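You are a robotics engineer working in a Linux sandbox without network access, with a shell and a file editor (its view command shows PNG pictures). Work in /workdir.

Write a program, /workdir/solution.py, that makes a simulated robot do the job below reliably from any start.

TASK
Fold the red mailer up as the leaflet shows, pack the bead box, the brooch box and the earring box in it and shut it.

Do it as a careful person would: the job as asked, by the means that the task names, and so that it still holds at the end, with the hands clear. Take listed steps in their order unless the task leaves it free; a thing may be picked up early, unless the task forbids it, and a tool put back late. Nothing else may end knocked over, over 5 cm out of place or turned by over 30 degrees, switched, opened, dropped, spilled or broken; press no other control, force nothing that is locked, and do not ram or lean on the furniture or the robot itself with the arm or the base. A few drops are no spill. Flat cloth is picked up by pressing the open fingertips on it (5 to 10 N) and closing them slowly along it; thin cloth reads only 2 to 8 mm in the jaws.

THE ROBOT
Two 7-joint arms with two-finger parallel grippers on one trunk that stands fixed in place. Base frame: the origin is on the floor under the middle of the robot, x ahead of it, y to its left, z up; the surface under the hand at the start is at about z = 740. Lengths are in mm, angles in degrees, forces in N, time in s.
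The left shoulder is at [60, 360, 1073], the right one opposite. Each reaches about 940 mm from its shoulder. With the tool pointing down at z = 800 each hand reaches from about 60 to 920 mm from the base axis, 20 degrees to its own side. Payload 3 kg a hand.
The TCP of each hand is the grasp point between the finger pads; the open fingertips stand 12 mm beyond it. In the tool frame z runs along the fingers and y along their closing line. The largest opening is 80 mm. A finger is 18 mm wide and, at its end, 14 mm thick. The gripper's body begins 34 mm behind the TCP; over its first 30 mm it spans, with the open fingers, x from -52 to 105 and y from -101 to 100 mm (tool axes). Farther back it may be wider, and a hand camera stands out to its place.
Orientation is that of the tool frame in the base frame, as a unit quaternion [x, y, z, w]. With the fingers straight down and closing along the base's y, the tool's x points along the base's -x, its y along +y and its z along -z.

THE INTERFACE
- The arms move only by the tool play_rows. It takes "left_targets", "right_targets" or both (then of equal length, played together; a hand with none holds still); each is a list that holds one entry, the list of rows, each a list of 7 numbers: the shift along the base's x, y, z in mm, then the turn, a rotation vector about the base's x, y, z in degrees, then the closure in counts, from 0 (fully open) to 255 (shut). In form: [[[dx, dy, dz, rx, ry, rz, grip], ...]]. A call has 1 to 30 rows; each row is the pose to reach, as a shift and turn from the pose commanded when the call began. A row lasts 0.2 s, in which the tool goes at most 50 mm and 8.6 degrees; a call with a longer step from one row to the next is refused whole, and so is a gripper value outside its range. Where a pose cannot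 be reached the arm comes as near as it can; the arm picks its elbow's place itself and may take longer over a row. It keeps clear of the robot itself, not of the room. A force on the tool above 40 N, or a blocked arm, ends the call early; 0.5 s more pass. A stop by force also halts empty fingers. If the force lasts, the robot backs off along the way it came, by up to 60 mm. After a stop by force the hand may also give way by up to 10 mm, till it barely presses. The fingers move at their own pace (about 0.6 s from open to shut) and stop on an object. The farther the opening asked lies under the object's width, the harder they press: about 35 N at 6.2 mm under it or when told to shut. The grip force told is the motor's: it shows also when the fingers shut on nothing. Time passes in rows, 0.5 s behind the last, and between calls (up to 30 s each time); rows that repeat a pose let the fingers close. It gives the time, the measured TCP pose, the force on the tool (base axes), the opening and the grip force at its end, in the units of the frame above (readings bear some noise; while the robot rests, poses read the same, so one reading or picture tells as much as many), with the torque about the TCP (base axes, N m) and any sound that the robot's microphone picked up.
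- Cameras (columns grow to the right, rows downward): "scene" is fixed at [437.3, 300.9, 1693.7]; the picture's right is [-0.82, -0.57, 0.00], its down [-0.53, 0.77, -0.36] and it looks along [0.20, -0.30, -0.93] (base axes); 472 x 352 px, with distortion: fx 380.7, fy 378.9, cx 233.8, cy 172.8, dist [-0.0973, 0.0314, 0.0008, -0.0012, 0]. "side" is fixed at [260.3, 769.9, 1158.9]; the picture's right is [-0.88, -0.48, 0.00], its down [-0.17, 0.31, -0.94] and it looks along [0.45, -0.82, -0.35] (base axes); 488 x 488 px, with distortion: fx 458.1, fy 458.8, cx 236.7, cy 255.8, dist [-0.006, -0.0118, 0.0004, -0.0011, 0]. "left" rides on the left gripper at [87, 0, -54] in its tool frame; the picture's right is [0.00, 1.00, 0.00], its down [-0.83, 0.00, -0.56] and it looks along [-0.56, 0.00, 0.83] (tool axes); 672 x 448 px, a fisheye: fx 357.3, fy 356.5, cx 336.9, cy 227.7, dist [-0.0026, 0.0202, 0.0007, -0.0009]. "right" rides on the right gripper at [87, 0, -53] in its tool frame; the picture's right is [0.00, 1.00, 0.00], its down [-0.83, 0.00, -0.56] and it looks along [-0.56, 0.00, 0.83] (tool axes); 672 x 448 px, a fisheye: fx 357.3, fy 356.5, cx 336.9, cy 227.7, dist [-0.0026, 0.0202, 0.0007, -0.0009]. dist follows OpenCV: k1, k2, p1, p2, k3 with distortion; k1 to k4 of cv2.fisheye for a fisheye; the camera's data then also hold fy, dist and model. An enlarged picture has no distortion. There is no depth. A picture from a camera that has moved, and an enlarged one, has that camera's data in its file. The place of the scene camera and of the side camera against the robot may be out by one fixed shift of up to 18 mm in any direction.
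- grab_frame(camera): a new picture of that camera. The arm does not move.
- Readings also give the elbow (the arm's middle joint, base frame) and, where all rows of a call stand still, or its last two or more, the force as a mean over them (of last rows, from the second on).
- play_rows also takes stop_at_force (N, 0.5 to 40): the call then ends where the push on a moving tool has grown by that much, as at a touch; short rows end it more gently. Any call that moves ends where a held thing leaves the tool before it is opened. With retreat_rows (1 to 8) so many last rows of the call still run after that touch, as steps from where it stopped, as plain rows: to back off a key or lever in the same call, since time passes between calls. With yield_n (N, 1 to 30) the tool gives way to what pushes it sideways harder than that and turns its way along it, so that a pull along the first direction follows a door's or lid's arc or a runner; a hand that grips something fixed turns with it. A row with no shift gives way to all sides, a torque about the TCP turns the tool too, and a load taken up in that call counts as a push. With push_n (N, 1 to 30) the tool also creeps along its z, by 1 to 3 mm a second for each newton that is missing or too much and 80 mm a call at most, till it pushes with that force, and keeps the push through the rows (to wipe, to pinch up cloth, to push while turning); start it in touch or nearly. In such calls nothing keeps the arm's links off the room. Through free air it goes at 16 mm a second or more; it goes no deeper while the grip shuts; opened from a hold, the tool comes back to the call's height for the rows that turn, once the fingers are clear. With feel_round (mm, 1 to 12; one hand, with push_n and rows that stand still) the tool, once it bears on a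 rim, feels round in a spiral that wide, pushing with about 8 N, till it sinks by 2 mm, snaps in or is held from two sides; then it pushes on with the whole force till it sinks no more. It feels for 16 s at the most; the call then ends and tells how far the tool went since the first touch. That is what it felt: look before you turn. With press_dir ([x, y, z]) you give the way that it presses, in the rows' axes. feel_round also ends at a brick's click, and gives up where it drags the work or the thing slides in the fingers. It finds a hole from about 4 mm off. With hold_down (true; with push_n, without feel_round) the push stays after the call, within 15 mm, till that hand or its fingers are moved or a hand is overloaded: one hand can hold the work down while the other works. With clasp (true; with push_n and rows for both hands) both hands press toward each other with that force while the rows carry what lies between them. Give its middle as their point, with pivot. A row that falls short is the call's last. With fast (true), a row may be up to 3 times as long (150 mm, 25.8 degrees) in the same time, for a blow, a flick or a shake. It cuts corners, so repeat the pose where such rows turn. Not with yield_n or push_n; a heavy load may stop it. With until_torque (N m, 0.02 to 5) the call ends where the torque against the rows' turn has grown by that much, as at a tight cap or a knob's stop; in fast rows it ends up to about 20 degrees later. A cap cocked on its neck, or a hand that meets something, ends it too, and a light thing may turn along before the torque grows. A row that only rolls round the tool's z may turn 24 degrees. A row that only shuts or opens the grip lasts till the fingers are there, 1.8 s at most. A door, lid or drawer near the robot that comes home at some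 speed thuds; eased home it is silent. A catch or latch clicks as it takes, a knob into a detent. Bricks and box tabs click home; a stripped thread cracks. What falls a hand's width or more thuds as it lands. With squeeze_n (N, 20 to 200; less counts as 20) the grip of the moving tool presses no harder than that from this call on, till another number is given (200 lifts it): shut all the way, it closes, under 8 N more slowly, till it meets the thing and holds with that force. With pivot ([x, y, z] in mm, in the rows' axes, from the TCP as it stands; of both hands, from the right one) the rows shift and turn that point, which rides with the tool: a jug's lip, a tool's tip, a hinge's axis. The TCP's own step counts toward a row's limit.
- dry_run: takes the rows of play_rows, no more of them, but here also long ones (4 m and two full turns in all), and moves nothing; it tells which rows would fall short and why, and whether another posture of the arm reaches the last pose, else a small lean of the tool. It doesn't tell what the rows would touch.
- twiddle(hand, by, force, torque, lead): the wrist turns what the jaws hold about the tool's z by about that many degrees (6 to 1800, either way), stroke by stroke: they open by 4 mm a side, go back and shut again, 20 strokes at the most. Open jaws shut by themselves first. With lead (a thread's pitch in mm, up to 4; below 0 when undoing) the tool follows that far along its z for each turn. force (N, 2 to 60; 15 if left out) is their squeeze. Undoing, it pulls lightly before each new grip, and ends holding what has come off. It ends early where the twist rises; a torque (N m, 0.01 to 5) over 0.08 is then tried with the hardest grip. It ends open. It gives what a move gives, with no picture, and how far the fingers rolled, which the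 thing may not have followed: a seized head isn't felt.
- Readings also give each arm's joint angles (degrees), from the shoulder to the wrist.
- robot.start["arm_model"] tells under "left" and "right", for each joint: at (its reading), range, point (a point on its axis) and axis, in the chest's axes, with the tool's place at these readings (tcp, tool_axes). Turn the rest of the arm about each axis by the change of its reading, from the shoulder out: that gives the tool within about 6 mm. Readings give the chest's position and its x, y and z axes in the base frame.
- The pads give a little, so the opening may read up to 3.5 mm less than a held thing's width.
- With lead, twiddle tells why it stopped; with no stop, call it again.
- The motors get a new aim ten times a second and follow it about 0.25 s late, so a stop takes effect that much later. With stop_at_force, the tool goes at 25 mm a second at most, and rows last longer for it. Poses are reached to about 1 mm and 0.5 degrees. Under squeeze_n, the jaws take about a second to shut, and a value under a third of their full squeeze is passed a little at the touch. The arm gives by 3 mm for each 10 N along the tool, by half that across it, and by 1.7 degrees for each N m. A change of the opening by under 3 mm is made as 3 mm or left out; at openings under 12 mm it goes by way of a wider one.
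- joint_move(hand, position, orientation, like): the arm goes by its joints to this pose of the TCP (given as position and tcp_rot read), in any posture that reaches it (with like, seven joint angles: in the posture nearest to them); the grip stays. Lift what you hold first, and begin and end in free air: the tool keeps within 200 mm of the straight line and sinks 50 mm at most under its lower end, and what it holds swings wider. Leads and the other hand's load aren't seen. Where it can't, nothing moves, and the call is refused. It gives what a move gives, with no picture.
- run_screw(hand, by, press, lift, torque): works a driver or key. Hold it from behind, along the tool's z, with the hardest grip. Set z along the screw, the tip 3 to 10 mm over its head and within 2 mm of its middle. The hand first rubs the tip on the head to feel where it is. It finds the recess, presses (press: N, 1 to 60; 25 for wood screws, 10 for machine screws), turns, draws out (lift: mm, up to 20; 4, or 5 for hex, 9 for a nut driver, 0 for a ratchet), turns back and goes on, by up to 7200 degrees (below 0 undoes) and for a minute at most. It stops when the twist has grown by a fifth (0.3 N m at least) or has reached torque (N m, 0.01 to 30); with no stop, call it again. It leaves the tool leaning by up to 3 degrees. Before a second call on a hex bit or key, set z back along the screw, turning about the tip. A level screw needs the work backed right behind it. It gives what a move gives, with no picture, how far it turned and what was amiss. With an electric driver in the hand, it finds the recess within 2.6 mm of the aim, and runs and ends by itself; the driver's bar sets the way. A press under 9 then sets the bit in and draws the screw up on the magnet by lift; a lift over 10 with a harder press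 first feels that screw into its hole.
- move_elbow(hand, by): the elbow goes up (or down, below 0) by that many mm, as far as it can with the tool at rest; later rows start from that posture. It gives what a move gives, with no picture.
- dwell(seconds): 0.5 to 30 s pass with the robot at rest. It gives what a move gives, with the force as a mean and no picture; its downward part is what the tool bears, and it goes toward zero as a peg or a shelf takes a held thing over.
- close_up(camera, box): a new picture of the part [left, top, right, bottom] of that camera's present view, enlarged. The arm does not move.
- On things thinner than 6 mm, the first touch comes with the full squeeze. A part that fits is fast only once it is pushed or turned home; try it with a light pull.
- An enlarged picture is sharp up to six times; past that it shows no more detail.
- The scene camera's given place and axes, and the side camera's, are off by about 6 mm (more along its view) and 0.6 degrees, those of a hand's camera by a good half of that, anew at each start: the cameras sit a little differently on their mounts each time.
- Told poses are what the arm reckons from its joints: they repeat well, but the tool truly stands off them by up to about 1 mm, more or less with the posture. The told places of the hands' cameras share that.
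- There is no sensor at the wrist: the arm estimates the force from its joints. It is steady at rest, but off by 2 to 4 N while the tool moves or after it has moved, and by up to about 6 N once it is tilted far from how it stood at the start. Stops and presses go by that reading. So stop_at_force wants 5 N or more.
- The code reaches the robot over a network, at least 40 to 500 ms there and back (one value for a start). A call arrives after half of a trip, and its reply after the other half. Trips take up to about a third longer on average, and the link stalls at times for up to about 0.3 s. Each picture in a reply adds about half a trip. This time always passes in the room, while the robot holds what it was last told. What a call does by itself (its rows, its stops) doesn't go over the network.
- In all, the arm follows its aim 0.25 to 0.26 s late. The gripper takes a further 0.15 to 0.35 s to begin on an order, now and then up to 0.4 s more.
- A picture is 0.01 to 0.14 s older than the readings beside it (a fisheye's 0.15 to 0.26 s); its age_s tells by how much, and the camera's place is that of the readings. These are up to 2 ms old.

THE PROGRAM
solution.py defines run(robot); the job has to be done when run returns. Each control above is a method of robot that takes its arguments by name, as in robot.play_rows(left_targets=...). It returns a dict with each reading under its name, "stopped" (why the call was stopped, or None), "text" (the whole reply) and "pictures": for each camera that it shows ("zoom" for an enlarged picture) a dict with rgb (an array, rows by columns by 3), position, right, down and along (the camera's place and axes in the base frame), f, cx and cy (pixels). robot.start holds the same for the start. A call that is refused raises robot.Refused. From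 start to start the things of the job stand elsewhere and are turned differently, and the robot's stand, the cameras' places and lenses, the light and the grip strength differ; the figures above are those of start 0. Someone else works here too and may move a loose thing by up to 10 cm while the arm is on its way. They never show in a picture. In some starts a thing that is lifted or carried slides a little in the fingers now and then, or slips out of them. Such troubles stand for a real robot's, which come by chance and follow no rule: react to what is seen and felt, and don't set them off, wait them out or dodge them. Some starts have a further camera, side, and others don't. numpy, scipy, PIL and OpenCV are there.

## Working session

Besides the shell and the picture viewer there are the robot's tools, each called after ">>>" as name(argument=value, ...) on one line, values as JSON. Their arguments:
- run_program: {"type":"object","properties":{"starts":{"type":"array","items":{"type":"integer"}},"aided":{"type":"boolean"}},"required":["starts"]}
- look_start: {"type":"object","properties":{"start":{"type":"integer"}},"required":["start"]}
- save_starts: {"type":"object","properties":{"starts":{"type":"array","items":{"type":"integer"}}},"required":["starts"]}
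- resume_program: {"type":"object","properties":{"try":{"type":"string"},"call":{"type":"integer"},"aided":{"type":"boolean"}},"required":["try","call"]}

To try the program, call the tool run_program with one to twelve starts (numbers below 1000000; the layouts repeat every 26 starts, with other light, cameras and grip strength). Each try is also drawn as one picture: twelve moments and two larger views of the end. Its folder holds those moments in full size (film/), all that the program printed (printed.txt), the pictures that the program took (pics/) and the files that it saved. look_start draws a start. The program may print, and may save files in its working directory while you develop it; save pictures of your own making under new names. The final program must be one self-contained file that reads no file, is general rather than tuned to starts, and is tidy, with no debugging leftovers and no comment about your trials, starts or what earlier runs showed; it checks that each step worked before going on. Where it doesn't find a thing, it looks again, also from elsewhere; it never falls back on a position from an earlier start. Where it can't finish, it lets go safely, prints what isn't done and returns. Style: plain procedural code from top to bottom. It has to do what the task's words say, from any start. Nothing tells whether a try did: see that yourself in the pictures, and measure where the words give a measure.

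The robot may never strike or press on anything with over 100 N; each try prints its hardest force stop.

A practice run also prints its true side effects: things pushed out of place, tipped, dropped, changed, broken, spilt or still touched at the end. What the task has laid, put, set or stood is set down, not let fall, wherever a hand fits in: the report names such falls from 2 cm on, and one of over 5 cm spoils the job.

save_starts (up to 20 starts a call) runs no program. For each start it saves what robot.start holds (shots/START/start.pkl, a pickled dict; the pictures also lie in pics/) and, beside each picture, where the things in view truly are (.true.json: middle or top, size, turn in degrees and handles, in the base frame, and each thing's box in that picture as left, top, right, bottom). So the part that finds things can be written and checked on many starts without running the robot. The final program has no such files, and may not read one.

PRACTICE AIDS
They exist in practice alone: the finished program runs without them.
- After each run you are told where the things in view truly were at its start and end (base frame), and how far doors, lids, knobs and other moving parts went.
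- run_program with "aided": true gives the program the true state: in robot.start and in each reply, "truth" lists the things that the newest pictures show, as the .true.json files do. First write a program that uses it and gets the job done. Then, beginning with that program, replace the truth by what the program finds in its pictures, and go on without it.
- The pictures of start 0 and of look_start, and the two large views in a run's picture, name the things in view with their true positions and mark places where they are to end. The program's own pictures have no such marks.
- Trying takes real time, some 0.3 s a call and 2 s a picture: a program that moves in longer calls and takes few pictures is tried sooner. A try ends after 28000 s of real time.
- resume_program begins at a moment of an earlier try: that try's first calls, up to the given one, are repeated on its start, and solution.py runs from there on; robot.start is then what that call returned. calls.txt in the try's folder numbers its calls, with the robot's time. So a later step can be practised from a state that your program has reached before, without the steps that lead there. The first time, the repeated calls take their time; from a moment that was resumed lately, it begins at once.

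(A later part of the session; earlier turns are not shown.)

>>> run_program(starts=[162,174,178,156,159,163,164,166,169,171,177,180], aided=false)

```text
start 162: the program ran to its end; ended at 959 s after 378 calls; force stops 0; side effects: none; picture: runs/040_start162/film.png
truly, at the start (base frame, mm): red mailer middle [558.0, -170.0, 741.0], turned -83.0 degrees; bead box middle [684.0, 224.0, 754.0], turned -76.0 degrees; red mailer inside top [562.0, -169.0, 743.0], turned -83.0 degrees; brooch box middle [607.0, 211.0, 754.0], turned -81.0 degrees; earring box middle [530.0, 199.0, 754.0], turned -86.0 degrees; narrow plywood board middle [607.0, 211.0, 743.0], turned -81.0 degrees; red mailer left inner wall middle [536.0, 18.0, 741.0], turned to -0.0 degrees (shut 90.0, open 0.0); red mailer back wall middle [640.0, -160.0, 741.0], turned to -0.0 degrees (shut 90.0, open 0.0); red mailer right back ear middle [651.0, -267.0, 741.0], turned to 0.0 degrees (shut 90.0, open 0.0); red mailer left wall top middle [540.0, -16.0, 741.0], turned to -0.0 degrees (shut 90.0, open 0.0); red mailer lid middle [721.0, -151.0, 741.0], turned to -0.0 degrees (shut 90.0, open 0.0); red mailer right lid wing middle [732.0, -250.0, 741.0], turned to 0.0 degrees (shut 90.0, open 0.0); red mailer right outer wall middle [571.0, -289.0, 741.0], turned to -0.0 degrees (shut 90.0, open 0.0); red mailer right wall top middle [575.0, -324.0, 741.0], turned to -0.0 degrees (shut 90.0, open 0.0); red mailer left back ear middle [626.0, -54.0, 741.0], turned to 0.0 degrees (shut 90.0, open 0.0); red mailer left outer wall middle [544.0, -51.0, 741.0], turned to -0.0 degrees (shut 90.0, open 0.0)
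truly, at the end (base frame, mm): red mailer middle [575.0, -191.0, 741.0], turned -95.0 degrees; bead box middle [575.0, -146.0, 751.0], turned -5.0 degrees; red mailer inside top [579.0, -191.0, 743.0], turned -95.0 degrees; brooch box middle [568.0, -230.0, 751.0], turned -93.0 degrees; earring box middle [571.0, -185.0, 751.0], turned -5.0 degrees; red mailer left wall top middle [581.0, -106.0, 804.0], turned to 94.7 degrees (shut 90.0, open 0.0); red mailer right wall top middle [568.0, -276.0, 805.0], turned to 88.8 degrees (shut 90.0, open 0.0); red mailer left outer wall middle [582.0, -102.0, 773.0], turned to 89.6 degrees (shut 90.0, open 0.0); red mailer left front ear middle [552.0, -104.0, 772.0], turned to 89.4 degrees (shut 90.0, open 0.0); red mailer right outer wall middle [568.0, -279.0, 773.0], turned to 89.6 degrees (shut 90.0, open 0.0); red mailer left lid wing middle [581.0, -117.0, 782.0], turned to 98.3 degrees (shut 90.0, open 0.0); red mailer left inner wall middle [581.0, -110.0, 773.0], turned to 84.6 degrees (shut 90.0, open 0.0); red mailer right front ear middle [539.0, -273.0, 772.0], turned to 89.4 degrees (shut 90.0, open 0.0); red mailer right lid wing middle [569.0, -265.0, 781.0], turned to 95.7 degrees (shut 90.0, open 0.0); red mailer right inner wall middle [568.0, -272.0, 774.0], turned to 90.6 degrees (shut 90.0, open 0.0); red mailer left back ear middle [610.0, -108.0, 771.0], turned to 89.5 degrees (shut 90.0, open 0.0)
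truly, parts that move: red mailer left inner wall turns from 90 (shut) to 0 (open) degrees: -0 at the start, -0 to 99.2 on the way, 84.6 at the end; red mailer back wall turns from 90 (shut) to 0 (open) degrees: -0 at the start, -0 to 144 on the way, 91.1 at the end; red mailer right back ear turns from 90 (shut) to 0 (open) degrees: 0 at the start, -17.3 to 133.7 on the way, 89.4 at the end; red mailer left wall top turns from 90 (shut) to 0 (open) degrees: -0 at the start, -0.6 to 99.5 on the way, 94.7 at the end; red mailer lid turns from 90 (shut) to 0 (open) degrees: -0 at the start, -0.9 to 89.1 on the way, 89.1 at the end; red mailer right lid wing turns from 90 (shut) to 0 (open) degrees: 0 at the start, -1.1 to 161.9 on the way, 95.7 at the end; red mailer right outer wall turns from 90 (shut) to 0 (open) degrees: -0 at the start, -1 to 90.4 on the way, 89.6 at the end; red mailer right wall top turns from 90 (shut) to 0 (open) degrees: -0 at the start, -0.6 to 90.9 on the way, 88.8 at the end
The mailer is folded, packed and shut.

start 174: the program ran to its end; ended at 1044 s after 411 calls; force stops 0; side effects: none; picture: runs/040_start174/film.png
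truly, at the start (base frame, mm): red mailer middle [509.0, -101.0, 741.0], turned -127.0 degrees; bead box middle [732.0, 210.0, 754.0], turned 44.0 degrees; red mailer inside top [512.0, -104.0, 743.0], turned -127.0 degrees; brooch box middle [782.0, 150.0, 754.0], turned 39.0 degrees; earring box middle [831.0, 89.0, 754.0], turned 35.0 degrees; red mailer back wall middle [575.0, -151.0, 741.0], turned to -0.0 degrees (shut 90.0, open 0.0); red mailer right outer wall middle [437.0, -197.0, 741.0], turned to -0.0 degrees (shut 90.0, open 0.0); red mailer right back ear middle [510.0, -236.0, 741.0], turned to 0.0 degrees (shut 90.0, open 0.0); red mailer front wall middle [443.0, -52.0, 741.0], turned to 0.0 degrees (shut 90.0, open 0.0); red mailer right wall top middle [416.0, -225.0, 741.0], turned to -0.0 degrees (shut 90.0, open 0.0); red mailer left front ear middle [508.0, 33.0, 741.0], turned to -0.0 degrees (shut 90.0, open 0.0); red mailer right front ear middle [379.0, -138.0, 741.0], turned to -0.0 degrees (shut 90.0, open 0.0); red mailer left inner wall middle [622.0, 49.0, 741.0], turned to -0.0 degrees (shut 90.0, open 0.0); red mailer right inner wall middle [396.0, -252.0, 741.0], turned to -0.0 degrees (shut 90.0, open 0.0); red mailer lid middle [640.0, -200.0, 741.0], turned to -0.0 degrees (shut 90.0, open 0.0); red mailer left wall top middle [602.0, 22.0, 741.0], turned to -0.0 degrees (shut 90.0, open 0.0)
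truly, at the end (base frame, mm): red mailer middle [545.0, -96.0, 741.0], turned -99.0 degrees; bead box middle [546.0, -50.0, 751.0], turned -10.0 degrees; red mailer inside top [548.0, -97.0, 743.0], turned -99.0 degrees; brooch box middle [535.0, -136.0, 751.0], turned 81.0 degrees; earring box middle [544.0, -91.0, 751.0], turned -10.0 degrees; red mailer right wall top middle [531.0, -180.0, 805.0], turned to 87.9 degrees (shut 90.0, open 0.0); red mailer left wall top middle [558.0, -12.0, 804.0], turned to 94.5 degrees (shut 90.0, open 0.0); red mailer right outer wall middle [530.0, -184.0, 773.0], turned to 89.6 degrees (shut 90.0, open 0.0); red mailer right front ear middle [502.0, -176.0, 772.0], turned to 89.4 degrees (shut 90.0, open 0.0); blue cloth middle [633.0, -403.0, 755.0], its own corners [[666.0, -460.0, 741.0], [755.0, -405.0, 745.0], [553.0, -370.0, 742.0], [541.0, -483.0, 741.0]], 31% lying open; red mailer right inner wall middle [531.0, -177.0, 774.0], turned to 91.4 degrees (shut 90.0, open 0.0); red mailer right lid wing middle [534.0, -171.0, 780.0], turned to 94.9 degrees (shut 90.0, open 0.0); red mailer left outer wall middle [559.0, -9.0, 773.0], turned to 89.6 degrees (shut 90.0, open 0.0); red mailer right back ear middle [559.0, -185.0, 771.0], turned to 89.5 degrees (shut 90.0, open 0.0); red mailer left front ear middle [530.0, -8.0, 772.0], turned to 89.4 degrees (shut 90.0, open 0.0); red mailer left inner wall middle [558.0, -16.0, 773.0], turned to 84.9 degrees (shut 90.0, open 0.0)
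truly, parts that move: red mailer back wall turns from 90 (shut) to 0 (open) degrees: -0 at the start, -0 to 143 on the way, 90.9 at the end; red mailer right outer wall turns from 90 (shut) to 0 (open) degrees: -0 at the start, -1.7 to 90.4 on the way, 89.6 at the end; red mailer right back ear turns from 90 (shut) to 0 (open) degrees: 0 at the start, -14.2 to 133.6 on the way, 89.5 at the end; red mailer front wall turns from 90 (shut) to 0 (open) degrees: 0 at the start, 0 to 140.6 on the way, 89.5 at the end; red mailer right wall top turns from 90 (shut) to 0 (open) degrees: -0 at the start, -0.5 to 90.4 on the way, 87.9 at the end; red mailer left front ear turns from 90 (shut) to 0 (open) degrees: -0 at the start, -8.4 to 135.4 on the way, 89.4 at the end; red mailer right front ear turns from 90 (shut) to 0 (open) degrees: -0 at the start, -8.4 to 131.1 on the way, 89.4 at the end; red mailer left inner wall turns from 90 (shut) to 0 (open) degrees: -0 at the start, -0 to 110 on the way, 84.9 at the end
The mailer is folded, packed and shut.

start 178: the program ran to its end; ended at 883 s after 377 calls; force stops 0; side effects: none; picture: runs/040_start178/film.png
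truly, at the start (base frame, mm): red mailer middle [600.0, -195.0, 741.0], turned -125.0 degrees; bead box middle [542.0, 91.0, 754.0], turned 118.0 degrees; red mailer inside top [603.0, -197.0, 743.0], turned -125.0 degrees; brooch box middle [614.0, 121.0, 754.0], turned 113.0 degrees; earring box middle [686.0, 151.0, 754.0], turned 108.0 degrees; yellow clay slug middle [608.0, 445.0, 752.0], turned -90.0 degrees; narrow plywood board middle [614.0, 121.0, 743.0], turned 113.0 degrees; green clay slug middle [552.0, 445.0, 752.0], turned -90.0 degrees; red mailer right wall top middle [512.0, -323.0, 741.0], turned to -0.0 degrees (shut 90.0, open 0.0); red mailer right outer wall middle [532.0, -294.0, 741.0], turned to -0.0 degrees (shut 90.0, open 0.0); red mailer right inner wall middle [493.0, -350.0, 741.0], turned to -0.0 degrees (shut 90.0, open 0.0); red mailer right back ear middle [606.0, -330.0, 741.0], turned to 0.0 degrees (shut 90.0, open 0.0); red clay slug middle [608.0, 500.0, 752.0], turned -90.0 degrees; hand wheel middle [705.0, 475.0, 746.0], turned -90.0 degrees; purple clay slug middle [552.0, 500.0, 752.0], turned -90.0 degrees; white glazed tile middle [580.0, 500.0, 743.0], turned -90.0 degrees
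truly, at the end (base frame, mm): red mailer middle [563.0, -189.0, 741.0], turned -96.0 degrees; bead box middle [564.0, -143.0, 751.0], turned 174.0 degrees; red mailer inside top [567.0, -190.0, 743.0], turned -96.0 degrees; brooch box middle [556.0, -229.0, 751.0], turned 85.0 degrees; earring box middle [560.0, -182.0, 751.0], turned 174.0 degrees; red mailer right wall top middle [555.0, -274.0, 805.0], turned to 87.6 degrees (shut 90.0, open 0.0); narrow plywood board middle [614.0, 121.0, 743.0], turned 113.0 degrees; red mailer left wall top middle [572.0, -105.0, 804.0], turned to 94.0 degrees (shut 90.0, open 0.0); red mailer right outer wall middle [555.0, -277.0, 773.0], turned to 89.6 degrees (shut 90.0, open 0.0); red mailer right front ear middle [526.0, -271.0, 772.0], turned to 89.4 degrees (shut 90.0, open 0.0); red mailer right inner wall middle [555.0, -270.0, 774.0], turned to 91.8 degrees (shut 90.0, open 0.0); red mailer right lid wing middle [557.0, -264.0, 780.0], turned to 94.8 degrees (shut 90.0, open 0.0); red mailer right back ear middle [583.0, -277.0, 771.0], turned to 89.5 degrees (shut 90.0, open 0.0); red mailer left outer wall middle [572.0, -101.0, 773.0], turned to 89.6 degrees (shut 90.0, open 0.0); red mailer left front ear middle [543.0, -102.0, 772.0], turned to 89.4 degrees (shut 90.0, open 0.0); red mailer left lid wing middle [572.0, -115.0, 780.0], turned to 95.4 degrees (shut 90.0, open 0.0)
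truly, parts that move: red mailer right wall top turns from 90 (shut) to 0 (open) degrees: -0 at the start, -0.6 to 90.2 on the way, 87.6 at the end; red mailer right outer wall turns from 90 (shut) to 0 (open) degrees: -0 at the start, -1.1 to 90.4 on the way, 89.6 at the end; red mailer right inner wall turns from 90 (shut) to 0 (open) degrees: -0 at the start, -0 to 110.1 on the way, 91.8 at the end; red mailer right back ear turns from 90 (shut) to 0 (open) degrees: 0 at the start, -16.5 to 135.2 on the way, 89.5 at the end; red mailer right front ear turns from 90 (shut) to 0 (open) degrees: -0 at the start, -9.1 to 131.3 on the way, 89.4 at the end; red mailer right lid wing turns from 90 (shut) to 0 (open) degrees: 0 at the start, -0.7 to 162.4 on the way, 94.8 at the end; red mailer back wall turns from 90 (shut) to 0 (open) degrees: -0 at the start, -0 to 143.7 on the way, 90.9 at the end; red mailer front wall turns from 90 (shut) to 0 (open) degrees: 0 at the start, 0 to 140.9 on the way, 89.5 at the end
The mailer is folded, packed and shut.

start 156: the program ran to its end; ended at 963 s after 420 calls; force stops 0; side effects: none; picture: runs/040_start156/film.png
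truly, at the start (base frame, mm): red mailer middle [597.0, -166.0, 741.0], turned -78.0 degrees; bead box middle [576.0, 173.0, 754.0], turned 136.0 degrees; red mailer inside top [601.0, -166.0, 743.0], turned -78.0 degrees; brooch box middle [634.0, 225.0, 754.0], turned 131.0 degrees; earring box middle [693.0, 276.0, 754.0], turned 127.0 degrees; red mailer front wall middle [516.0, -184.0, 741.0], turned to 0.0 degrees (shut 90.0, open 0.0); red mailer right front ear middle [540.0, -289.0, 741.0], turned to -0.0 degrees (shut 90.0, open 0.0); red mailer left front ear middle [494.0, -79.0, 741.0], turned to -0.0 degrees (shut 90.0, open 0.0); red mailer right outer wall middle [622.0, -284.0, 741.0], turned to -0.0 degrees (shut 90.0, open 0.0); red mailer left outer wall middle [571.0, -49.0, 741.0], turned to -0.0 degrees (shut 90.0, open 0.0); red mailer right wall top middle [630.0, -318.0, 741.0], turned to -0.0 degrees (shut 90.0, open 0.0); narrow plywood board middle [634.0, 225.0, 743.0], turned 131.0 degrees; red mailer back wall middle [678.0, -149.0, 741.0], turned to -0.0 degrees (shut 90.0, open 0.0); red mailer left wall top middle [564.0, -15.0, 741.0], turned to -0.0 degrees (shut 90.0, open 0.0); red mailer right inner wall middle [637.0, -351.0, 741.0], turned to -0.0 degrees (shut 90.0, open 0.0); red mailer right back ear middle [699.0, -254.0, 741.0], turned to 0.0 degrees (shut 90.0, open 0.0)
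truly, at the end (base frame, mm): red mailer middle [573.0, -192.0, 741.0], turned -96.0 degrees; bead box middle [574.0, -145.0, 751.0], turned 173.0 degrees; red mailer inside top [577.0, -192.0, 743.0], turned -96.0 degrees; brooch box middle [567.0, -231.0, 751.0], turned 85.0 degrees; earring box middle [570.0, -185.0, 751.0], turned 175.0 degrees; red mailer right wall top middle [565.0, -276.0, 805.0], turned to 87.1 degrees (shut 90.0, open 0.0); red mailer left wall top middle [582.0, -107.0, 804.0], turned to 94.5 degrees (shut 90.0, open 0.0); red mailer right outer wall middle [565.0, -280.0, 773.0], turned to 89.6 degrees (shut 90.0, open 0.0); red mailer right front ear middle [536.0, -273.0, 772.0], turned to 89.4 degrees (shut 90.0, open 0.0); red mailer right lid wing middle [567.0, -266.0, 781.0], turned to 94.9 degrees (shut 90.0, open 0.0); red mailer right inner wall middle [565.0, -273.0, 774.0], turned to 92.2 degrees (shut 90.0, open 0.0); red mailer right back ear middle [593.0, -279.0, 771.0], turned to 89.5 degrees (shut 90.0, open 0.0); red mailer left outer wall middle [582.0, -104.0, 773.0], turned to 89.6 degrees (shut 90.0, open 0.0); red mailer left front ear middle [553.0, -104.0, 772.0], turned to 89.4 degrees (shut 90.0, open 0.0); red mailer left lid wing middle [582.0, -119.0, 781.0], turned to 98.8 degrees (shut 90.0, open 0.0); red mailer left inner wall middle [582.0, -111.0, 773.0], turned to 84.9 degrees (shut 90.0, open 0.0)
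truly, parts that move: red mailer front wall turns from 90 (shut) to 0 (open) degrees: 0 at the start, 0 to 142 on the way, 89.4 at the end; red mailer right front ear turns from 90 (shut) to 0 (open) degrees: -0 at the start, -11.5 to 132.6 on the way, 89.4 at the end; red mailer left front ear turns from 90 (shut) to 0 (open) degrees: -0 at the start, -11.5 to 136.4 on the way, 89.4 at the end; red mailer right outer wall turns from 90 (shut) to 0 (open) degrees: -0 at the start, -0.9 to 90.4 on the way, 89.6 at the end; red mailer left outer wall turns from 90 (shut) to 0 (open) degrees: -0 at the start, -1.7 to 90.4 on the way, 89.6 at the end; red mailer right wall top turns from 90 (shut) to 0 (open) degrees: -0 at the start, -0.5 to 90.6 on the way, 87.1 at the end; red mailer back wall turns from 90 (shut) to 0 (open) degrees: -0 at the start, -0 to 143.1 on the way, 90.9 at the end; red mailer left wall top turns from 90 (shut) to 0 (open) degrees: -0 at the start, -0.6 to 99.5 on the way, 94.5 at the end
Trouble: a pose is out of reach.
The mailer is folded, packed and shut.

start 159: the program ran to its end; ended at 974 s after 419 calls; force stops 0; side effects: none; picture: runs/040_start159/film.png
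truly, at the start (base frame, mm): red mailer middle [574.0, -182.0, 741.0], turned -70.0 degrees; bead box middle [588.0, 165.0, 754.0], turned 138.0 degrees; red mailer inside top [578.0, -181.0, 743.0], turned -70.0 degrees; brooch box middle [645.0, 218.0, 754.0], turned 133.0 degrees; earring box middle [702.0, 272.0, 754.0], turned 129.0 degrees; red mailer back wall middle [652.0, -153.0, 741.0], turned to -0.0 degrees (shut 90.0, open 0.0); red mailer front wall middle [497.0, -211.0, 741.0], turned to 0.0 degrees (shut 90.0, open 0.0); red mailer left outer wall middle [533.0, -69.0, 741.0], turned to -0.0 degrees (shut 90.0, open 0.0); red mailer left back ear middle [614.0, -53.0, 741.0], turned to 0.0 degrees (shut 90.0, open 0.0); red mailer left front ear middle [461.0, -109.0, 741.0], turned to -0.0 degrees (shut 90.0, open 0.0); red mailer right outer wall middle [616.0, -295.0, 741.0], turned to -0.0 degrees (shut 90.0, open 0.0); red mailer left wall top middle [521.0, -37.0, 741.0], turned to -0.0 degrees (shut 90.0, open 0.0); red mailer right back ear middle [688.0, -255.0, 741.0], turned to 0.0 degrees (shut 90.0, open 0.0); red mailer right front ear middle [535.0, -311.0, 741.0], turned to -0.0 degrees (shut 90.0, open 0.0); red mailer lid middle [729.0, -125.0, 741.0], turned to -0.0 degrees (shut 90.0, open 0.0); red mailer right wall top middle [628.0, -327.0, 741.0], turned to -0.0 degrees (shut 90.0, open 0.0)
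truly, at the end (base frame, mm): red mailer middle [573.0, -192.0, 741.0], turned -95.0 degrees; bead box middle [573.0, -146.0, 751.0], turned 176.0 degrees; red mailer inside top [577.0, -192.0, 743.0], turned -95.0 degrees; brooch box middle [566.0, -232.0, 751.0], turned 85.0 degrees; earring box middle [568.0, -185.0, 751.0], turned 175.0 degrees; red mailer right wall top middle [566.0, -277.0, 805.0], turned to 86.2 degrees (shut 90.0, open 0.0); red mailer left wall top middle [581.0, -107.0, 804.0], turned to 94.5 degrees (shut 90.0, open 0.0); red mailer right outer wall middle [566.0, -280.0, 773.0], turned to 89.6 degrees (shut 90.0, open 0.0); red mailer right front ear middle [537.0, -274.0, 772.0], turned to 89.4 degrees (shut 90.0, open 0.0); red mailer right inner wall middle [566.0, -273.0, 774.0], turned to 93.1 degrees (shut 90.0, open 0.0); red mailer right lid wing middle [568.0, -265.0, 782.0], turned to 97.9 degrees (shut 90.0, open 0.0); red mailer left outer wall middle [581.0, -104.0, 773.0], turned to 89.6 degrees (shut 90.0, open 0.0); red mailer right back ear middle [594.0, -279.0, 771.0], turned to 89.5 degrees (shut 90.0, open 0.0); red mailer left front ear middle [552.0, -105.0, 772.0], turned to 89.4 degrees (shut 90.0, open 0.0); red mailer left lid wing middle [580.0, -118.0, 782.0], turned to 98.2 degrees (shut 90.0, open 0.0); red mailer left inner wall middle [580.0, -111.0, 773.0], turned to 84.8 degrees (shut 90.0, open 0.0)
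truly, parts that move: red mailer back wall turns from 90 (shut) to 0 (open) degrees: -0 at the start, -0 to 142.5 on the way, 91 at the end; red mailer front wall turns from 90 (shut) to 0 (open) degrees: 0 at the start, 0 to 141.3 on the way, 89.4 at the end; red mailer left outer wall turns from 90 (shut) to 0 (open) degrees: -0 at the start, -1.5 to 90.4 on the way, 89.6 at the end; red mailer left back ear turns from 90 (shut) to 0 (open) degrees: 0 at the start, -13.2 to 131.1 on the way, 89.5 at the end; red mailer left front ear turns from 90 (shut) to 0 (open) degrees: -0 at the start, -9.9 to 135.8 on the way, 89.4 at the end; red mailer right outer wall turns from 90 (shut) to 0 (open) degrees: -0 at the start, -1.1 to 90.4 on the way, 89.6 at the end; red mailer left wall top turns from 90 (shut) to 0 (open) degrees: -0 at the start, -0.6 to 99.4 on the way, 94.5 at the end; red mailer right back ear turns from 90 (shut) to 0 (open) degrees: 0 at the start, -13.2 to 132.1 on the way, 89.5 at the end
Trouble: a pose is out of reach.
The mailer is folded, packed and shut.

start 163: the program ran to its end; ended at 927 s after 380 calls; force stops 0; side effects: none; picture: runs/040_start163/film.png
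truly, at the start (base frame, mm): red mailer middle [633.0, -189.0, 741.0], turned -87.0 degrees; bead box middle [543.0, 298.0, 754.0], turned 23.0 degrees; red mailer inside top [637.0, -189.0, 743.0], turned -87.0 degrees; brooch box middle [567.0, 224.0, 754.0], turned 18.0 degrees; earring box middle [592.0, 150.0, 754.0], turned 14.0 degrees; red mailer front wall middle [550.0, -194.0, 741.0], turned to 0.0 degrees (shut 90.0, open 0.0); red mailer right front ear middle [557.0, -301.0, 741.0], turned to -0.0 degrees (shut 90.0, open 0.0); narrow plywood board middle [567.0, 224.0, 743.0], turned 18.0 degrees; red mailer right outer wall middle [640.0, -309.0, 741.0], turned to -0.0 degrees (shut 90.0, open 0.0); red mailer left front ear middle [545.0, -86.0, 741.0], turned to -0.0 degrees (shut 90.0, open 0.0); red mailer right wall top middle [642.0, -344.0, 741.0], turned to -0.0 degrees (shut 90.0, open 0.0); red mailer left outer wall middle [626.0, -69.0, 741.0], turned to -0.0 degrees (shut 90.0, open 0.0); red mailer back wall middle [716.0, -185.0, 741.0], turned to -0.0 degrees (shut 90.0, open 0.0); red mailer right inner wall middle [643.0, -378.0, 741.0], turned to -0.0 degrees (shut 90.0, open 0.0); red mailer right back ear middle [720.0, -292.0, 741.0], turned to 0.0 degrees (shut 90.0, open 0.0); red mailer left wall top middle [624.0, -35.0, 741.0], turned to -0.0 degrees (shut 90.0, open 0.0)
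truly, at the end (base frame, mm): red mailer middle [575.0, -193.0, 741.0], turned -95.0 degrees; bead box middle [575.0, -147.0, 751.0], turned -4.0 degrees; red mailer inside top [579.0, -193.0, 743.0], turned -95.0 degrees; brooch box middle [569.0, -232.0, 751.0], turned -5.0 degrees; earring box middle [571.0, -186.0, 751.0], turned -5.0 degrees; red mailer right wall top middle [569.0, -278.0, 805.0], turned to 87.6 degrees (shut 90.0, open 0.0); red mailer left wall top middle [582.0, -108.0, 804.0], turned to 94.3 degrees (shut 90.0, open 0.0); red mailer right outer wall middle [568.0, -281.0, 773.0], turned to 89.6 degrees (shut 90.0, open 0.0); red mailer right front ear middle [540.0, -276.0, 772.0], turned to 89.4 degrees (shut 90.0, open 0.0); red mailer left outer wall middle [582.0, -105.0, 773.0], turned to 89.6 degrees (shut 90.0, open 0.0); red mailer right lid wing middle [570.0, -268.0, 781.0], turned to 95.5 degrees (shut 90.0, open 0.0); red mailer right inner wall middle [569.0, -274.0, 774.0], turned to 91.7 degrees (shut 90.0, open 0.0); red mailer left front ear middle [553.0, -106.0, 772.0], turned to 89.4 degrees (shut 90.0, open 0.0); red mailer left lid wing middle [582.0, -119.0, 781.0], turned to 95.7 degrees (shut 90.0, open 0.0); red mailer right back ear middle [597.0, -280.0, 771.0], turned to 89.5 degrees (shut 90.0, open 0.0); red mailer left inner wall middle [582.0, -112.0, 773.0], turned to 85.0 degrees (shut 90.0, open 0.0)
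truly, parts that move: red mailer front wall turns from 90 (shut) to 0 (open) degrees: 0 at the start, 0 to 142.2 on the way, 89.6 at the end; red mailer right front ear turns from 90 (shut) to 0 (open) degrees: -0 at the start, -11.9 to 133.6 on the way, 89.4 at the end; red mailer right outer wall turns from 90 (shut) to 0 (open) degrees: -0 at the start, -1.2 to 90.4 on the way, 89.6 at the end; red mailer left front ear turns from 90 (shut) to 0 (open) degrees: -0 at the start, -11.9 to 134.6 on the way, 89.4 at the end; red mailer right wall top turns from 90 (shut) to 0 (open) degrees: -0 at the start, -0.6 to 90.3 on the way, 87.6 at the end; red mailer left outer wall turns from 90 (shut) to 0 (open) degrees: -0 at the start, -0.9 to 90.4 on the way, 89.6 at the end; red mailer back wall turns from 90 (shut) to 0 (open) degrees: -0 at the start, -0 to 142.1 on the way, 90.8 at the end; red mailer right inner wall turns from 90 (shut) to 0 (open) degrees: -0 at the start, -0 to 117.3 on the way, 91.7 at the end
The mailer is folded, packed and shut.

start 164: the program ran to its end; ended at 845 s after 384 calls; force stops 0; side effects: none; picture: runs/040_start164/film.png
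truly, at the start (base frame, mm): red mailer middle [631.0, -169.0, 742.0], turned -119.0 degrees; bead box middle [544.0, 204.0, 754.0], turned 75.0 degrees; red mailer inside top [635.0, -171.0, 743.0], turned -119.0 degrees; brooch box middle [617.0, 178.0, 754.0], turned 70.0 degrees; earring box middle [691.0, 152.0, 754.0], turned 66.0 degrees; red mailer right outer wall middle [572.0, -274.0, 742.0], turned to -0.0 degrees (shut 90.0, open 0.0); red mailer right wall top middle [555.0, -305.0, 742.0], turned to 0.0 degrees (shut 90.0, open 0.0); red mailer right front ear middle [507.0, -223.0, 742.0], turned to -0.0 degrees (shut 90.0, open 0.0); narrow plywood board middle [617.0, 178.0, 743.0], turned 70.0 degrees; red mailer right back ear middle [650.0, -303.0, 742.0], turned to -0.0 degrees (shut 90.0, open 0.0); red mailer right inner wall middle [539.0, -334.0, 742.0], turned to 0.0 degrees (shut 90.0, open 0.0); red mailer front wall middle [559.0, -129.0, 742.0], turned to 0.0 degrees (shut 90.0, open 0.0); red mailer back wall middle [704.0, -210.0, 742.0], turned to 0.1 degrees (shut 90.0, open 0.0); red mailer right lid wing middle [725.0, -337.0, 742.0], turned to -0.0 degrees (shut 90.0, open 0.0); red mailer lid middle [774.0, -250.0, 742.0], turned to 0.2 degrees (shut 90.0, open 0.0); green clay slug middle [552.0, 545.0, 752.0], turned -90.0 degrees
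truly, at the end (base frame, mm): red mailer middle [569.0, -181.0, 741.0], turned -94.0 degrees; bead box middle [544.0, 204.0, 754.0], turned 75.0 degrees; red mailer inside top [573.0, -182.0, 743.0], turned -94.0 degrees; brooch box middle [617.0, 178.0, 754.0], turned 70.0 degrees; earring box middle [691.0, 152.0, 754.0], turned 66.0 degrees; narrow plywood board middle [617.0, 178.0, 743.0], turned 70.0 degrees; green clay slug middle [552.0, 545.0, 752.0], turned -90.0 degrees; red mailer right lid wing middle [616.0, -285.0, 854.0], turned to 0.4 degrees (shut 90.0, open 0.0); yellow clay slug middle [608.0, 545.0, 752.0], turned -90.0 degrees; red mailer right wall top middle [563.0, -266.0, 805.0], turned to 88.7 degrees (shut 90.0, open 0.0); purple clay slug middle [552.0, 600.0, 752.0], turned -90.0 degrees; red mailer right front ear middle [534.0, -264.0, 772.0], turned to 89.4 degrees (shut 90.0, open 0.0); red mailer right outer wall middle [563.0, -270.0, 773.0], turned to 89.6 degrees (shut 90.0, open 0.0); red mailer right inner wall middle [563.0, -263.0, 774.0], turned to 90.6 degrees (shut 90.0, open 0.0); white glazed tile middle [580.0, 600.0, 743.0], turned -90.0 degrees; red clay slug middle [608.0, 600.0, 752.0], turned -90.0 degrees
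truly, parts that move: red mailer right outer wall turns from 90 (shut) to 0 (open) degrees: -0 at the start, -0.1 to 90.4 on the way, 89.6 at the end; red mailer right wall top turns from 90 (shut) to 0 (open) degrees: 0 at the start, -0.5 to 90.6 on the way, 88.7 at the end; red mailer right front ear turns from 90 (shut) to 0 (open) degrees: -0 at the start, -8.3 to 129.4 on the way, 89.4 at the end; red mailer right back ear turns from 90 (shut) to 0 (open) degrees: -0 at the start, -13.9 to 129 on the way, 89.4 at the end; red mailer right inner wall turns from 90 (shut) to 0 (open) degrees: 0 at the start, -0.1 to 117.6 on the way, 90.6 at the end; red mailer front wall turns from 90 (shut) to 0 (open) degrees: 0 at the start, 0 to 140.5 on the way, 90.1 at the end; red mailer back wall turns from 90 (shut) to 0 (open) degrees: 0.1 at the start, -0 to 142.8 on the way, 88.8 at the end; red mailer right lid wing turns from 90 (shut) to 0 (open) degrees: -0 at the start, -0 to 0.7 on the way, 0.4 at the end
Trouble: a pose is out of reach.
Trouble: a pose is out of reach.
Trouble: a pose is out of reach.
Trouble: a pose is out of reach.
Not done: the left wall; placing the mailer for packing; packing the bead box; packing the brooch box; packing the earring box; placing the mailer for shutting; shutting the lid.

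start 166: the program ran to its end; ended at 1056 s after 429 calls; force stops 0; side effects: none; picture: runs/040_start166/film.png
truly, at the start (base frame, mm): red mailer middle [616.0, -139.0, 741.0], turned -35.0 degrees; bead box middle [698.0, 197.0, 754.0], turned -76.0 degrees; red mailer inside top [618.0, -135.0, 743.0], turned -35.0 degrees; brooch box middle [621.0, 184.0, 754.0], turned -80.0 degrees; earring box middle [544.0, 171.0, 754.0], turned -85.0 degrees; red mailer right front ear middle [657.0, -267.0, 741.0], turned to -0.0 degrees (shut 90.0, open 0.0); narrow plywood board middle [621.0, 184.0, 743.0], turned -80.0 degrees; red mailer front wall middle [568.0, -206.0, 741.0], turned to 0.0 degrees (shut 90.0, open 0.0); red mailer right outer wall middle [714.0, -208.0, 741.0], turned to -0.0 degrees (shut 90.0, open 0.0); red mailer right wall top middle [742.0, -228.0, 741.0], turned to 0.0 degrees (shut 90.0, open 0.0); red mailer right inner wall middle [770.0, -247.0, 741.0], turned to 0.0 degrees (shut 90.0, open 0.0); red mailer left front ear middle [481.0, -143.0, 741.0], turned to -0.0 degrees (shut 90.0, open 0.0); red mailer right back ear middle [750.0, -134.0, 741.0], turned to 0.0 degrees (shut 90.0, open 0.0); red mailer back wall middle [663.0, -71.0, 741.0], turned to -0.0 degrees (shut 90.0, open 0.0); red mailer left outer wall middle [517.0, -70.0, 741.0], turned to -0.0 degrees (shut 90.0, open 0.0); mailer leaflet middle [901.0, 356.0, 873.0], turned -100.0 degrees
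truly, at the end (base frame, mm): red mailer middle [567.0, -186.0, 741.0], turned -95.0 degrees; bead box middle [565.0, -141.0, 751.0], turned -6.0 degrees; red mailer inside top [571.0, -186.0, 743.0], turned -95.0 degrees; brooch box middle [562.0, -225.0, 751.0], turned -94.0 degrees; earring box middle [563.0, -181.0, 751.0], turned -5.0 degrees; red mailer right wall top middle [560.0, -271.0, 805.0], turned to 88.0 degrees (shut 90.0, open 0.0); red mailer left wall top middle [574.0, -101.0, 804.0], turned to 94.3 degrees (shut 90.0, open 0.0); narrow plywood board middle [622.0, 184.0, 743.0], turned -80.0 degrees; red mailer right outer wall middle [560.0, -274.0, 773.0], turned to 89.6 degrees (shut 90.0, open 0.0); red mailer left outer wall middle [575.0, -98.0, 773.0], turned to 89.6 degrees (shut 90.0, open 0.0); red mailer right front ear middle [531.0, -269.0, 772.0], turned to 89.4 degrees (shut 90.0, open 0.0); red mailer left front ear middle [545.0, -99.0, 772.0], turned to 89.4 degrees (shut 90.0, open 0.0); red mailer right lid wing middle [562.0, -261.0, 781.0], turned to 95.6 degrees (shut 90.0, open 0.0); red mailer right inner wall middle [561.0, -267.0, 774.0], turned to 91.3 degrees (shut 90.0, open 0.0); red mailer left lid wing middle [574.0, -112.0, 781.0], turned to 95.7 degrees (shut 90.0, open 0.0); red mailer left inner wall middle [574.0, -105.0, 773.0], turned to 85.0 degrees (shut 90.0, open 0.0)
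truly, parts that move: red mailer right front ear turns from 90 (shut) to 0 (open) degrees: -0 at the start, -11.3 to 128.7 on the way, 89.4 at the end; red mailer front wall turns from 90 (shut) to 0 (open) degrees: 0 at the start, 0 to 141.9 on the way, 89.2 at the end; red mailer right outer wall turns from 90 (shut) to 0 (open) degrees: -0 at the start, -0.5 to 90.4 on the way, 89.6 at the end; red mailer right wall top turns from 90 (shut) to 0 (open) degrees: 0 at the start, -0.5 to 90.3 on the way, 88 at the end; red mailer right inner wall turns from 90 (shut) to 0 (open) degrees: 0 at the start, -0.1 to 111.6 on the way, 91.3 at the end; red mailer left front ear turns from 90 (shut) to 0 (open) degrees: -0 at the start, -11.3 to 135.6 on the way, 89.4 at the end; red mailer right back ear turns from 90 (shut) to 0 (open) degrees: 0 at the start, -16.7 to 137.2 on the way, 89.4 at the end; red mailer back wall turns from 90 (shut) to 0 (open) degrees: -0 at the start, -0 to 143.8 on the way, 91.1 at the end
Trouble: the earring box is not in the jaws.
The mailer is folded, packed and shut.

start 169: the program ran to its end; ended at 985 s after 387 calls; force stops 0; side effects: none; picture: runs/040_start169/film.png
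truly, at the start (base frame, mm): red mailer middle [679.0, -242.0, 741.0], turned -121.0 degrees; bead box middle [846.0, 38.0, 754.0], turned -138.0 degrees; red mailer inside top [683.0, -244.0, 743.0], turned -121.0 degrees; brooch box middle [799.0, 101.0, 754.0], turned -143.0 degrees; earring box middle [752.0, 163.0, 754.0], turned -148.0 degrees; red mailer right front ear middle [554.0, -293.0, 741.0], turned to -0.0 degrees (shut 90.0, open 0.0); red mailer right wall top middle [600.0, -375.0, 741.0], turned to -0.0 degrees (shut 90.0, open 0.0); red mailer right outer wall middle [618.0, -345.0, 741.0], turned to -0.0 degrees (shut 90.0, open 0.0); red mailer right inner wall middle [583.0, -405.0, 741.0], turned to -0.0 degrees (shut 90.0, open 0.0); red mailer front wall middle [608.0, -200.0, 741.0], turned to 0.0 degrees (shut 90.0, open 0.0); narrow plywood board middle [799.0, 101.0, 743.0], turned -143.0 degrees; green clay slug middle [652.0, 445.0, 752.0], turned -90.0 degrees; red mailer left front ear middle [664.0, -108.0, 741.0], turned to -0.0 degrees (shut 90.0, open 0.0); red mailer right back ear middle [694.0, -376.0, 741.0], turned to 0.0 degrees (shut 90.0, open 0.0); yellow clay slug middle [708.0, 445.0, 752.0], turned -90.0 degrees; red mailer back wall middle [751.0, -285.0, 741.0], turned to -0.0 degrees (shut 90.0, open 0.0)
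truly, at the end (base frame, mm): red mailer middle [621.0, -188.0, 741.0], turned -95.0 degrees; bead box middle [624.0, -140.0, 751.0], turned 174.0 degrees; red mailer inside top [625.0, -188.0, 743.0], turned -95.0 degrees; brooch box middle [613.0, -227.0, 751.0], turned -97.0 degrees; earring box middle [618.0, -181.0, 751.0], turned 175.0 degrees; red mailer right wall top middle [613.0, -273.0, 805.0], turned to 87.6 degrees (shut 90.0, open 0.0); red mailer left wall top middle [629.0, -103.0, 804.0], turned to 94.4 degrees (shut 90.0, open 0.0); red mailer right outer wall middle [613.0, -276.0, 773.0], turned to 89.6 degrees (shut 90.0, open 0.0); red mailer right front ear middle [584.0, -270.0, 772.0], turned to 89.4 degrees (shut 90.0, open 0.0); red mailer right lid wing middle [614.0, -262.0, 782.0], turned to 96.2 degrees (shut 90.0, open 0.0); red mailer right inner wall middle [614.0, -269.0, 774.0], turned to 91.8 degrees (shut 90.0, open 0.0); red mailer left outer wall middle [630.0, -100.0, 773.0], turned to 89.6 degrees (shut 90.0, open 0.0); red mailer right back ear middle [641.0, -275.0, 771.0], turned to 89.5 degrees (shut 90.0, open 0.0); red mailer left front ear middle [600.0, -100.0, 772.0], turned to 89.4 degrees (shut 90.0, open 0.0); red mailer left lid wing middle [629.0, -114.0, 782.0], turned to 96.1 degrees (shut 90.0, open 0.0); red mailer left inner wall middle [629.0, -107.0, 773.0], turned to 85.0 degrees (shut 90.0, open 0.0)
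truly, parts that move: red mailer right front ear turns from 90 (shut) to 0 (open) degrees: -0 at the start, -9.6 to 133.7 on the way, 89.4 at the end; red mailer right wall top turns from 90 (shut) to 0 (open) degrees: -0 at the start, -0.5 to 89.9 on the way, 87.6 at the end; red mailer right outer wall turns from 90 (shut) to 0 (open) degrees: -0 at the start, -0.8 to 90.4 on the way, 89.6 at the end; red mailer right inner wall turns from 90 (shut) to 0 (open) degrees: -0 at the start, -0 to 112.6 on the way, 91.8 at the end; red mailer front wall turns from 90 (shut) to 0 (open) degrees: 0 at the start, 0 to 141.1 on the way, 89.2 at the end; red mailer left front ear turns from 90 (shut) to 0 (open) degrees: -0 at the start, -9.6 to 134.1 on the way, 89.4 at the end; red mailer right back ear turns from 90 (shut) to 0 (open) degrees: 0 at the start, -17.2 to 133.6 on the way, 89.5 at the end; red mailer back wall turns from 90 (shut) to 0 (open) degrees: -0 at the start, -0 to 144 on the way, 91.1 at the end
The mailer is folded, packed and shut.

start 171: the program ran to its end; ended at 936 s after 390 calls; force stops 0; side effects: none; picture: runs/040_start171/film.png
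truly, at the start (base frame, mm): red mailer middle [539.0, -205.0, 741.0], turned -79.0 degrees; bead box middle [674.0, 37.0, 754.0], turned 161.0 degrees; red mailer inside top [543.0, -204.0, 743.0], turned -79.0 degrees; brooch box middle [705.0, 108.0, 754.0], turned 157.0 degrees; earring box middle [736.0, 180.0, 754.0], turned 152.0 degrees; red mailer right back ear middle [640.0, -295.0, 741.0], turned to 0.0 degrees (shut 90.0, open 0.0); red mailer back wall middle [621.0, -189.0, 741.0], turned to -0.0 degrees (shut 90.0, open 0.0); red mailer right outer wall middle [562.0, -322.0, 741.0], turned to -0.0 degrees (shut 90.0, open 0.0); red mailer right lid wing middle [720.0, -272.0, 741.0], turned to 0.0 degrees (shut 90.0, open 0.0); red mailer right wall top middle [569.0, -357.0, 741.0], turned to -0.0 degrees (shut 90.0, open 0.0); red mailer lid middle [701.0, -173.0, 741.0], turned to -0.0 degrees (shut 90.0, open 0.0); red mailer right inner wall middle [575.0, -390.0, 741.0], turned to -0.0 degrees (shut 90.0, open 0.0); red mailer right front ear middle [480.0, -326.0, 741.0], turned to -0.0 degrees (shut 90.0, open 0.0); red mailer front wall middle [458.0, -220.0, 741.0], turned to -0.0 degrees (shut 90.0, open 0.0); red mailer left back ear middle [599.0, -84.0, 741.0], turned to 0.0 degrees (shut 90.0, open 0.0); red mailer tuck flap middle [777.0, -159.0, 741.0], turned to -0.0 degrees (shut 90.0, open 0.0)
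truly, at the end (base frame, mm): red mailer middle [564.0, -186.0, 741.0], turned -95.0 degrees; bead box middle [564.0, -141.0, 751.0], turned 176.0 degrees; red mailer inside top [568.0, -187.0, 743.0], turned -95.0 degrees; brooch box middle [558.0, -225.0, 751.0], turned 86.0 degrees; earring box middle [561.0, -181.0, 751.0], turned 174.0 degrees; red mailer right wall top middle [557.0, -271.0, 805.0], turned to 88.4 degrees (shut 90.0, open 0.0); red mailer left wall top middle [572.0, -101.0, 804.0], turned to 94.3 degrees (shut 90.0, open 0.0); red mailer left outer wall middle [572.0, -98.0, 773.0], turned to 89.6 degrees (shut 90.0, open 0.0); red mailer right outer wall middle [557.0, -275.0, 773.0], turned to 89.6 degrees (shut 90.0, open 0.0); red mailer left front ear middle [543.0, -99.0, 772.0], turned to 89.4 degrees (shut 90.0, open 0.0); red mailer right front ear middle [528.0, -269.0, 772.0], turned to 89.4 degrees (shut 90.0, open 0.0); narrow plywood board middle [705.0, 108.0, 743.0], turned 157.0 degrees; red mailer right inner wall middle [557.0, -267.0, 774.0], turned to 91.0 degrees (shut 90.0, open 0.0); red mailer right lid wing middle [559.0, -261.0, 781.0], turned to 95.3 degrees (shut 90.0, open 0.0); red mailer left inner wall middle [571.0, -105.0, 773.0], turned to 85.1 degrees (shut 90.0, open 0.0); red mailer left lid wing middle [572.0, -113.0, 781.0], turned to 98.5 degrees (shut 90.0, open 0.0)
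truly, parts that move: red mailer right back ear turns from 90 (shut) to 0 (open) degrees: 0 at the start, -14.5 to 135.5 on the way, 89.4 at the end; red mailer back wall turns from 90 (shut) to 0 (open) degrees: -0 at the start, -0 to 143.1 on the way, 90.8 at the end; red mailer right outer wall turns from 90 (shut) to 0 (open) degrees: -0 at the start, -1.1 to 90.4 on the way, 89.6 at the end; red mailer right lid wing turns from 90 (shut) to 0 (open) degrees: 0 at the start, -1.3 to 161.8 on the way, 95.3 at the end; red mailer right wall top turns from 90 (shut) to 0 (open) degrees: -0 at the start, -0.6 to 91.2 on the way, 88.4 at the end; red mailer lid turns from 90 (shut) to 0 (open) degrees: -0 at the start, -0.6 to 90.1 on the way, 90.1 at the end; red mailer right inner wall turns from 90 (shut) to 0 (open) degrees: -0 at the start, -0 to 113.9 on the way, 91 at the end; red mailer right front ear turns from 90 (shut) to 0 (open) degrees: -0 at the start, -11.5 to 132.4 on the way, 89.4 at the end
The mailer is folded, packed and shut.

start 177: the program ran to its end; ended at 1120 s after 492 calls; force stops 1, the hardest at 40 N; side effects: none; picture: runs/040_start177/film.png
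truly, at the start (base frame, mm): red mailer middle [652.0, -262.0, 741.0], turned -107.0 degrees; bead box middle [544.0, 178.0, 754.0], turned 46.0 degrees; red mailer inside top [655.0, -263.0, 743.0], turned -107.0 degrees; brooch box middle [596.0, 119.0, 754.0], turned 41.0 degrees; earring box middle [648.0, 61.0, 754.0], turned 37.0 degrees; narrow plywood board middle [596.0, 119.0, 743.0], turned 41.0 degrees; red mailer right wall top middle [606.0, -410.0, 741.0], turned to -0.0 degrees (shut 90.0, open 0.0); red mailer right outer wall middle [616.0, -376.0, 741.0], turned to -0.0 degrees (shut 90.0, open 0.0); red mailer right inner wall middle [596.0, -442.0, 741.0], turned to -0.0 degrees (shut 90.0, open 0.0); red mailer right front ear middle [542.0, -340.0, 741.0], turned to -0.0 degrees (shut 90.0, open 0.0); red mailer right back ear middle [698.0, -389.0, 741.0], turned to 0.0 degrees (shut 90.0, open 0.0); yellow clay slug middle [608.0, 445.0, 752.0], turned -90.0 degrees; green clay slug middle [552.0, 445.0, 752.0], turned -90.0 degrees; red mailer front wall middle [573.0, -237.0, 741.0], turned to 0.0 degrees (shut 90.0, open 0.0); red mailer back wall middle [731.0, -286.0, 741.0], turned to -0.0 degrees (shut 90.0, open 0.0); mailer leaflet middle [921.0, 179.0, 873.0], turned -87.0 degrees
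truly, at the end (base frame, mm): red mailer middle [564.0, -187.0, 741.0], turned -95.0 degrees; bead box middle [562.0, -141.0, 751.0], turned -5.0 degrees; red mailer inside top [568.0, -187.0, 743.0], turned -95.0 degrees; brooch box middle [557.0, -225.0, 751.0], turned 85.0 degrees; earring box middle [559.0, -180.0, 751.0], turned -5.0 degrees; narrow plywood board middle [596.0, 119.0, 743.0], turned 41.0 degrees; red mailer left wall top middle [570.0, -102.0, 804.0], turned to 94.7 degrees (shut 90.0, open 0.0); red mailer right wall top middle [557.0, -272.0, 805.0], turned to 86.0 degrees (shut 90.0, open 0.0); red mailer left outer wall middle [571.0, -99.0, 773.0], turned to 89.6 degrees (shut 90.0, open 0.0); red mailer right outer wall middle [556.0, -275.0, 773.0], turned to 89.6 degrees (shut 90.0, open 0.0); red mailer left front ear middle [541.0, -100.0, 772.0], turned to 89.4 degrees (shut 90.0, open 0.0); red mailer right front ear middle [528.0, -270.0, 772.0], turned to 89.4 degrees (shut 90.0, open 0.0); red mailer left lid wing middle [570.0, -113.0, 782.0], turned to 95.7 degrees (shut 90.0, open 0.0); red mailer right lid wing middle [558.0, -262.0, 782.0], turned to 95.6 degrees (shut 90.0, open 0.0); red mailer right inner wall middle [557.0, -268.0, 774.0], turned to 93.3 degrees (shut 90.0, open 0.0); red mailer left inner wall middle [570.0, -106.0, 773.0], turned to 84.7 degrees (shut 90.0, open 0.0)
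truly, parts that move: red mailer right wall top turns from 90 (shut) to 0 (open) degrees: -0 at the start, -0.6 to 90.6 on the way, 86 at the end; red mailer right outer wall turns from 90 (shut) to 0 (open) degrees: -0 at the start, -1.5 to 90.4 on the way, 89.6 at the end; red mailer right inner wall turns from 90 (shut) to 0 (open) degrees: -0 at the start, -0.1 to 120.4 on the way, 93.3 at the end; red mailer right front ear turns from 90 (shut) to 0 (open) degrees: -0 at the start, -10.2 to 130.9 on the way, 89.4 at the end; red mailer right back ear turns from 90 (shut) to 0 (open) degrees: 0 at the start, -15.8 to 132.7 on the way, 89.4 at the end; red mailer front wall turns from 90 (shut) to 0 (open) degrees: 0 at the start, 0 to 141.4 on the way, 89.4 at the end; red mailer back wall turns from 90 (shut) to 0 (open) degrees: -0 at the start, -0 to 143.4 on the way, 91 at the end; red mailer right lid wing turns from 90 (shut) to 0 (open) degrees: 0 at the start, -1.4 to 166.2 on the way, 95.6 at the end
Trouble: the left hand met something.
Trouble: the right wall did not lock.
The mailer is folded, packed and shut.

start 180: the program ran to its end; ended at 986 s after 379 calls; force stops 0; side effects: none; picture: runs/040_start180/film.png
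truly, at the start (base frame, mm): red mailer middle [682.0, -206.0, 741.0], turned -129.0 degrees; bead box middle [711.0, 175.0, 754.0], turned 62.0 degrees; red mailer inside top [685.0, -208.0, 743.0], turned -129.0 degrees; brooch box middle [776.0, 132.0, 754.0], turned 57.0 degrees; earring box middle [841.0, 90.0, 754.0], turned 52.0 degrees; red mailer right outer wall middle [607.0, -300.0, 741.0], turned to -0.0 degrees (shut 90.0, open 0.0); red mailer right wall top middle [585.0, -327.0, 741.0], turned to -0.0 degrees (shut 90.0, open 0.0); red mailer right inner wall middle [564.0, -353.0, 741.0], turned to -0.0 degrees (shut 90.0, open 0.0); red mailer right back ear middle [678.0, -341.0, 741.0], turned to 0.0 degrees (shut 90.0, open 0.0); red mailer right front ear middle [551.0, -239.0, 741.0], turned to -0.0 degrees (shut 90.0, open 0.0); red mailer back wall middle [747.0, -258.0, 741.0], turned to -0.0 degrees (shut 90.0, open 0.0); red mailer right lid wing middle [748.0, -387.0, 741.0], turned to 0.0 degrees (shut 90.0, open 0.0); red mailer front wall middle [617.0, -154.0, 741.0], turned to 0.0 degrees (shut 90.0, open 0.0); red mailer lid middle [810.0, -308.0, 741.0], turned to -0.0 degrees (shut 90.0, open 0.0); narrow plywood board middle [776.0, 132.0, 743.0], turned 57.0 degrees; red mailer left back ear middle [812.0, -173.0, 741.0], turned to 0.0 degrees (shut 90.0, open 0.0)
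truly, at the end (base frame, mm): red mailer middle [625.0, -169.0, 741.0], turned -94.0 degrees; bead box middle [625.0, -124.0, 751.0], turned -4.0 degrees; red mailer inside top [629.0, -169.0, 743.0], turned -94.0 degrees; brooch box middle [622.0, -210.0, 751.0], turned 85.0 degrees; earring box middle [626.0, -163.0, 751.0], turned -4.0 degrees; red mailer right wall top middle [618.0, -254.0, 805.0], turned to 87.9 degrees (shut 90.0, open 0.0); red mailer left wall top middle [631.0, -84.0, 804.0], turned to 94.3 degrees (shut 90.0, open 0.0); red mailer right outer wall middle [618.0, -257.0, 773.0], turned to 89.6 degrees (shut 90.0, open 0.0); red mailer right front ear middle [589.0, -251.0, 772.0], turned to 89.4 degrees (shut 90.0, open 0.0); red mailer right inner wall middle [619.0, -250.0, 774.0], turned to 91.4 degrees (shut 90.0, open 0.0); red mailer left outer wall middle [632.0, -80.0, 773.0], turned to 89.6 degrees (shut 90.0, open 0.0); red mailer right lid wing middle [620.0, -243.0, 780.0], turned to 97.2 degrees (shut 90.0, open 0.0); red mailer left front ear middle [602.0, -81.0, 772.0], turned to 89.4 degrees (shut 90.0, open 0.0); red mailer right back ear middle [647.0, -256.0, 771.0], turned to 89.5 degrees (shut 90.0, open 0.0); red mailer left inner wall middle [631.0, -87.0, 773.0], turned to 85.0 degrees (shut 90.0, open 0.0); red mailer left lid wing middle [632.0, -94.0, 780.0], turned to 96.4 degrees (shut 90.0, open 0.0)
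truly, parts that move: red mailer right outer wall turns from 90 (shut) to 0 (open) degrees: -0 at the start, -0.9 to 90.4 on the way, 89.6 at the end; red mailer right wall top turns from 90 (shut) to 0 (open) degrees: -0 at the start, -0.5 to 90.4 on the way, 87.9 at the end; red mailer right inner wall turns from 90 (shut) to 0 (open) degrees: -0 at the start, -0 to 107.6 on the way, 91.4 at the end; red mailer right back ear turns from 90 (shut) to 0 (open) degrees: 0 at the start, -16.2 to 137.4 on the way, 89.5 at the end; red mailer right front ear turns from 90 (shut) to 0 (open) degrees: -0 at the start, -13.4 to 133 on the way, 89.4 at the end; red mailer back wall turns from 90 (shut) to 0 (open) degrees: -0 at the start, -0 to 143.6 on the way, 91 at the end; red mailer right lid wing turns from 90 (shut) to 0 (open) degrees: 0 at the start, -0.9 to 163.8 on the way, 97.2 at the end; red mailer front wall turns from 90 (shut) to 0 (open) degrees: 0 at the start, 0 to 142.9 on the way, 89.4 at the end
The mailer is folded, packed and shut.
```

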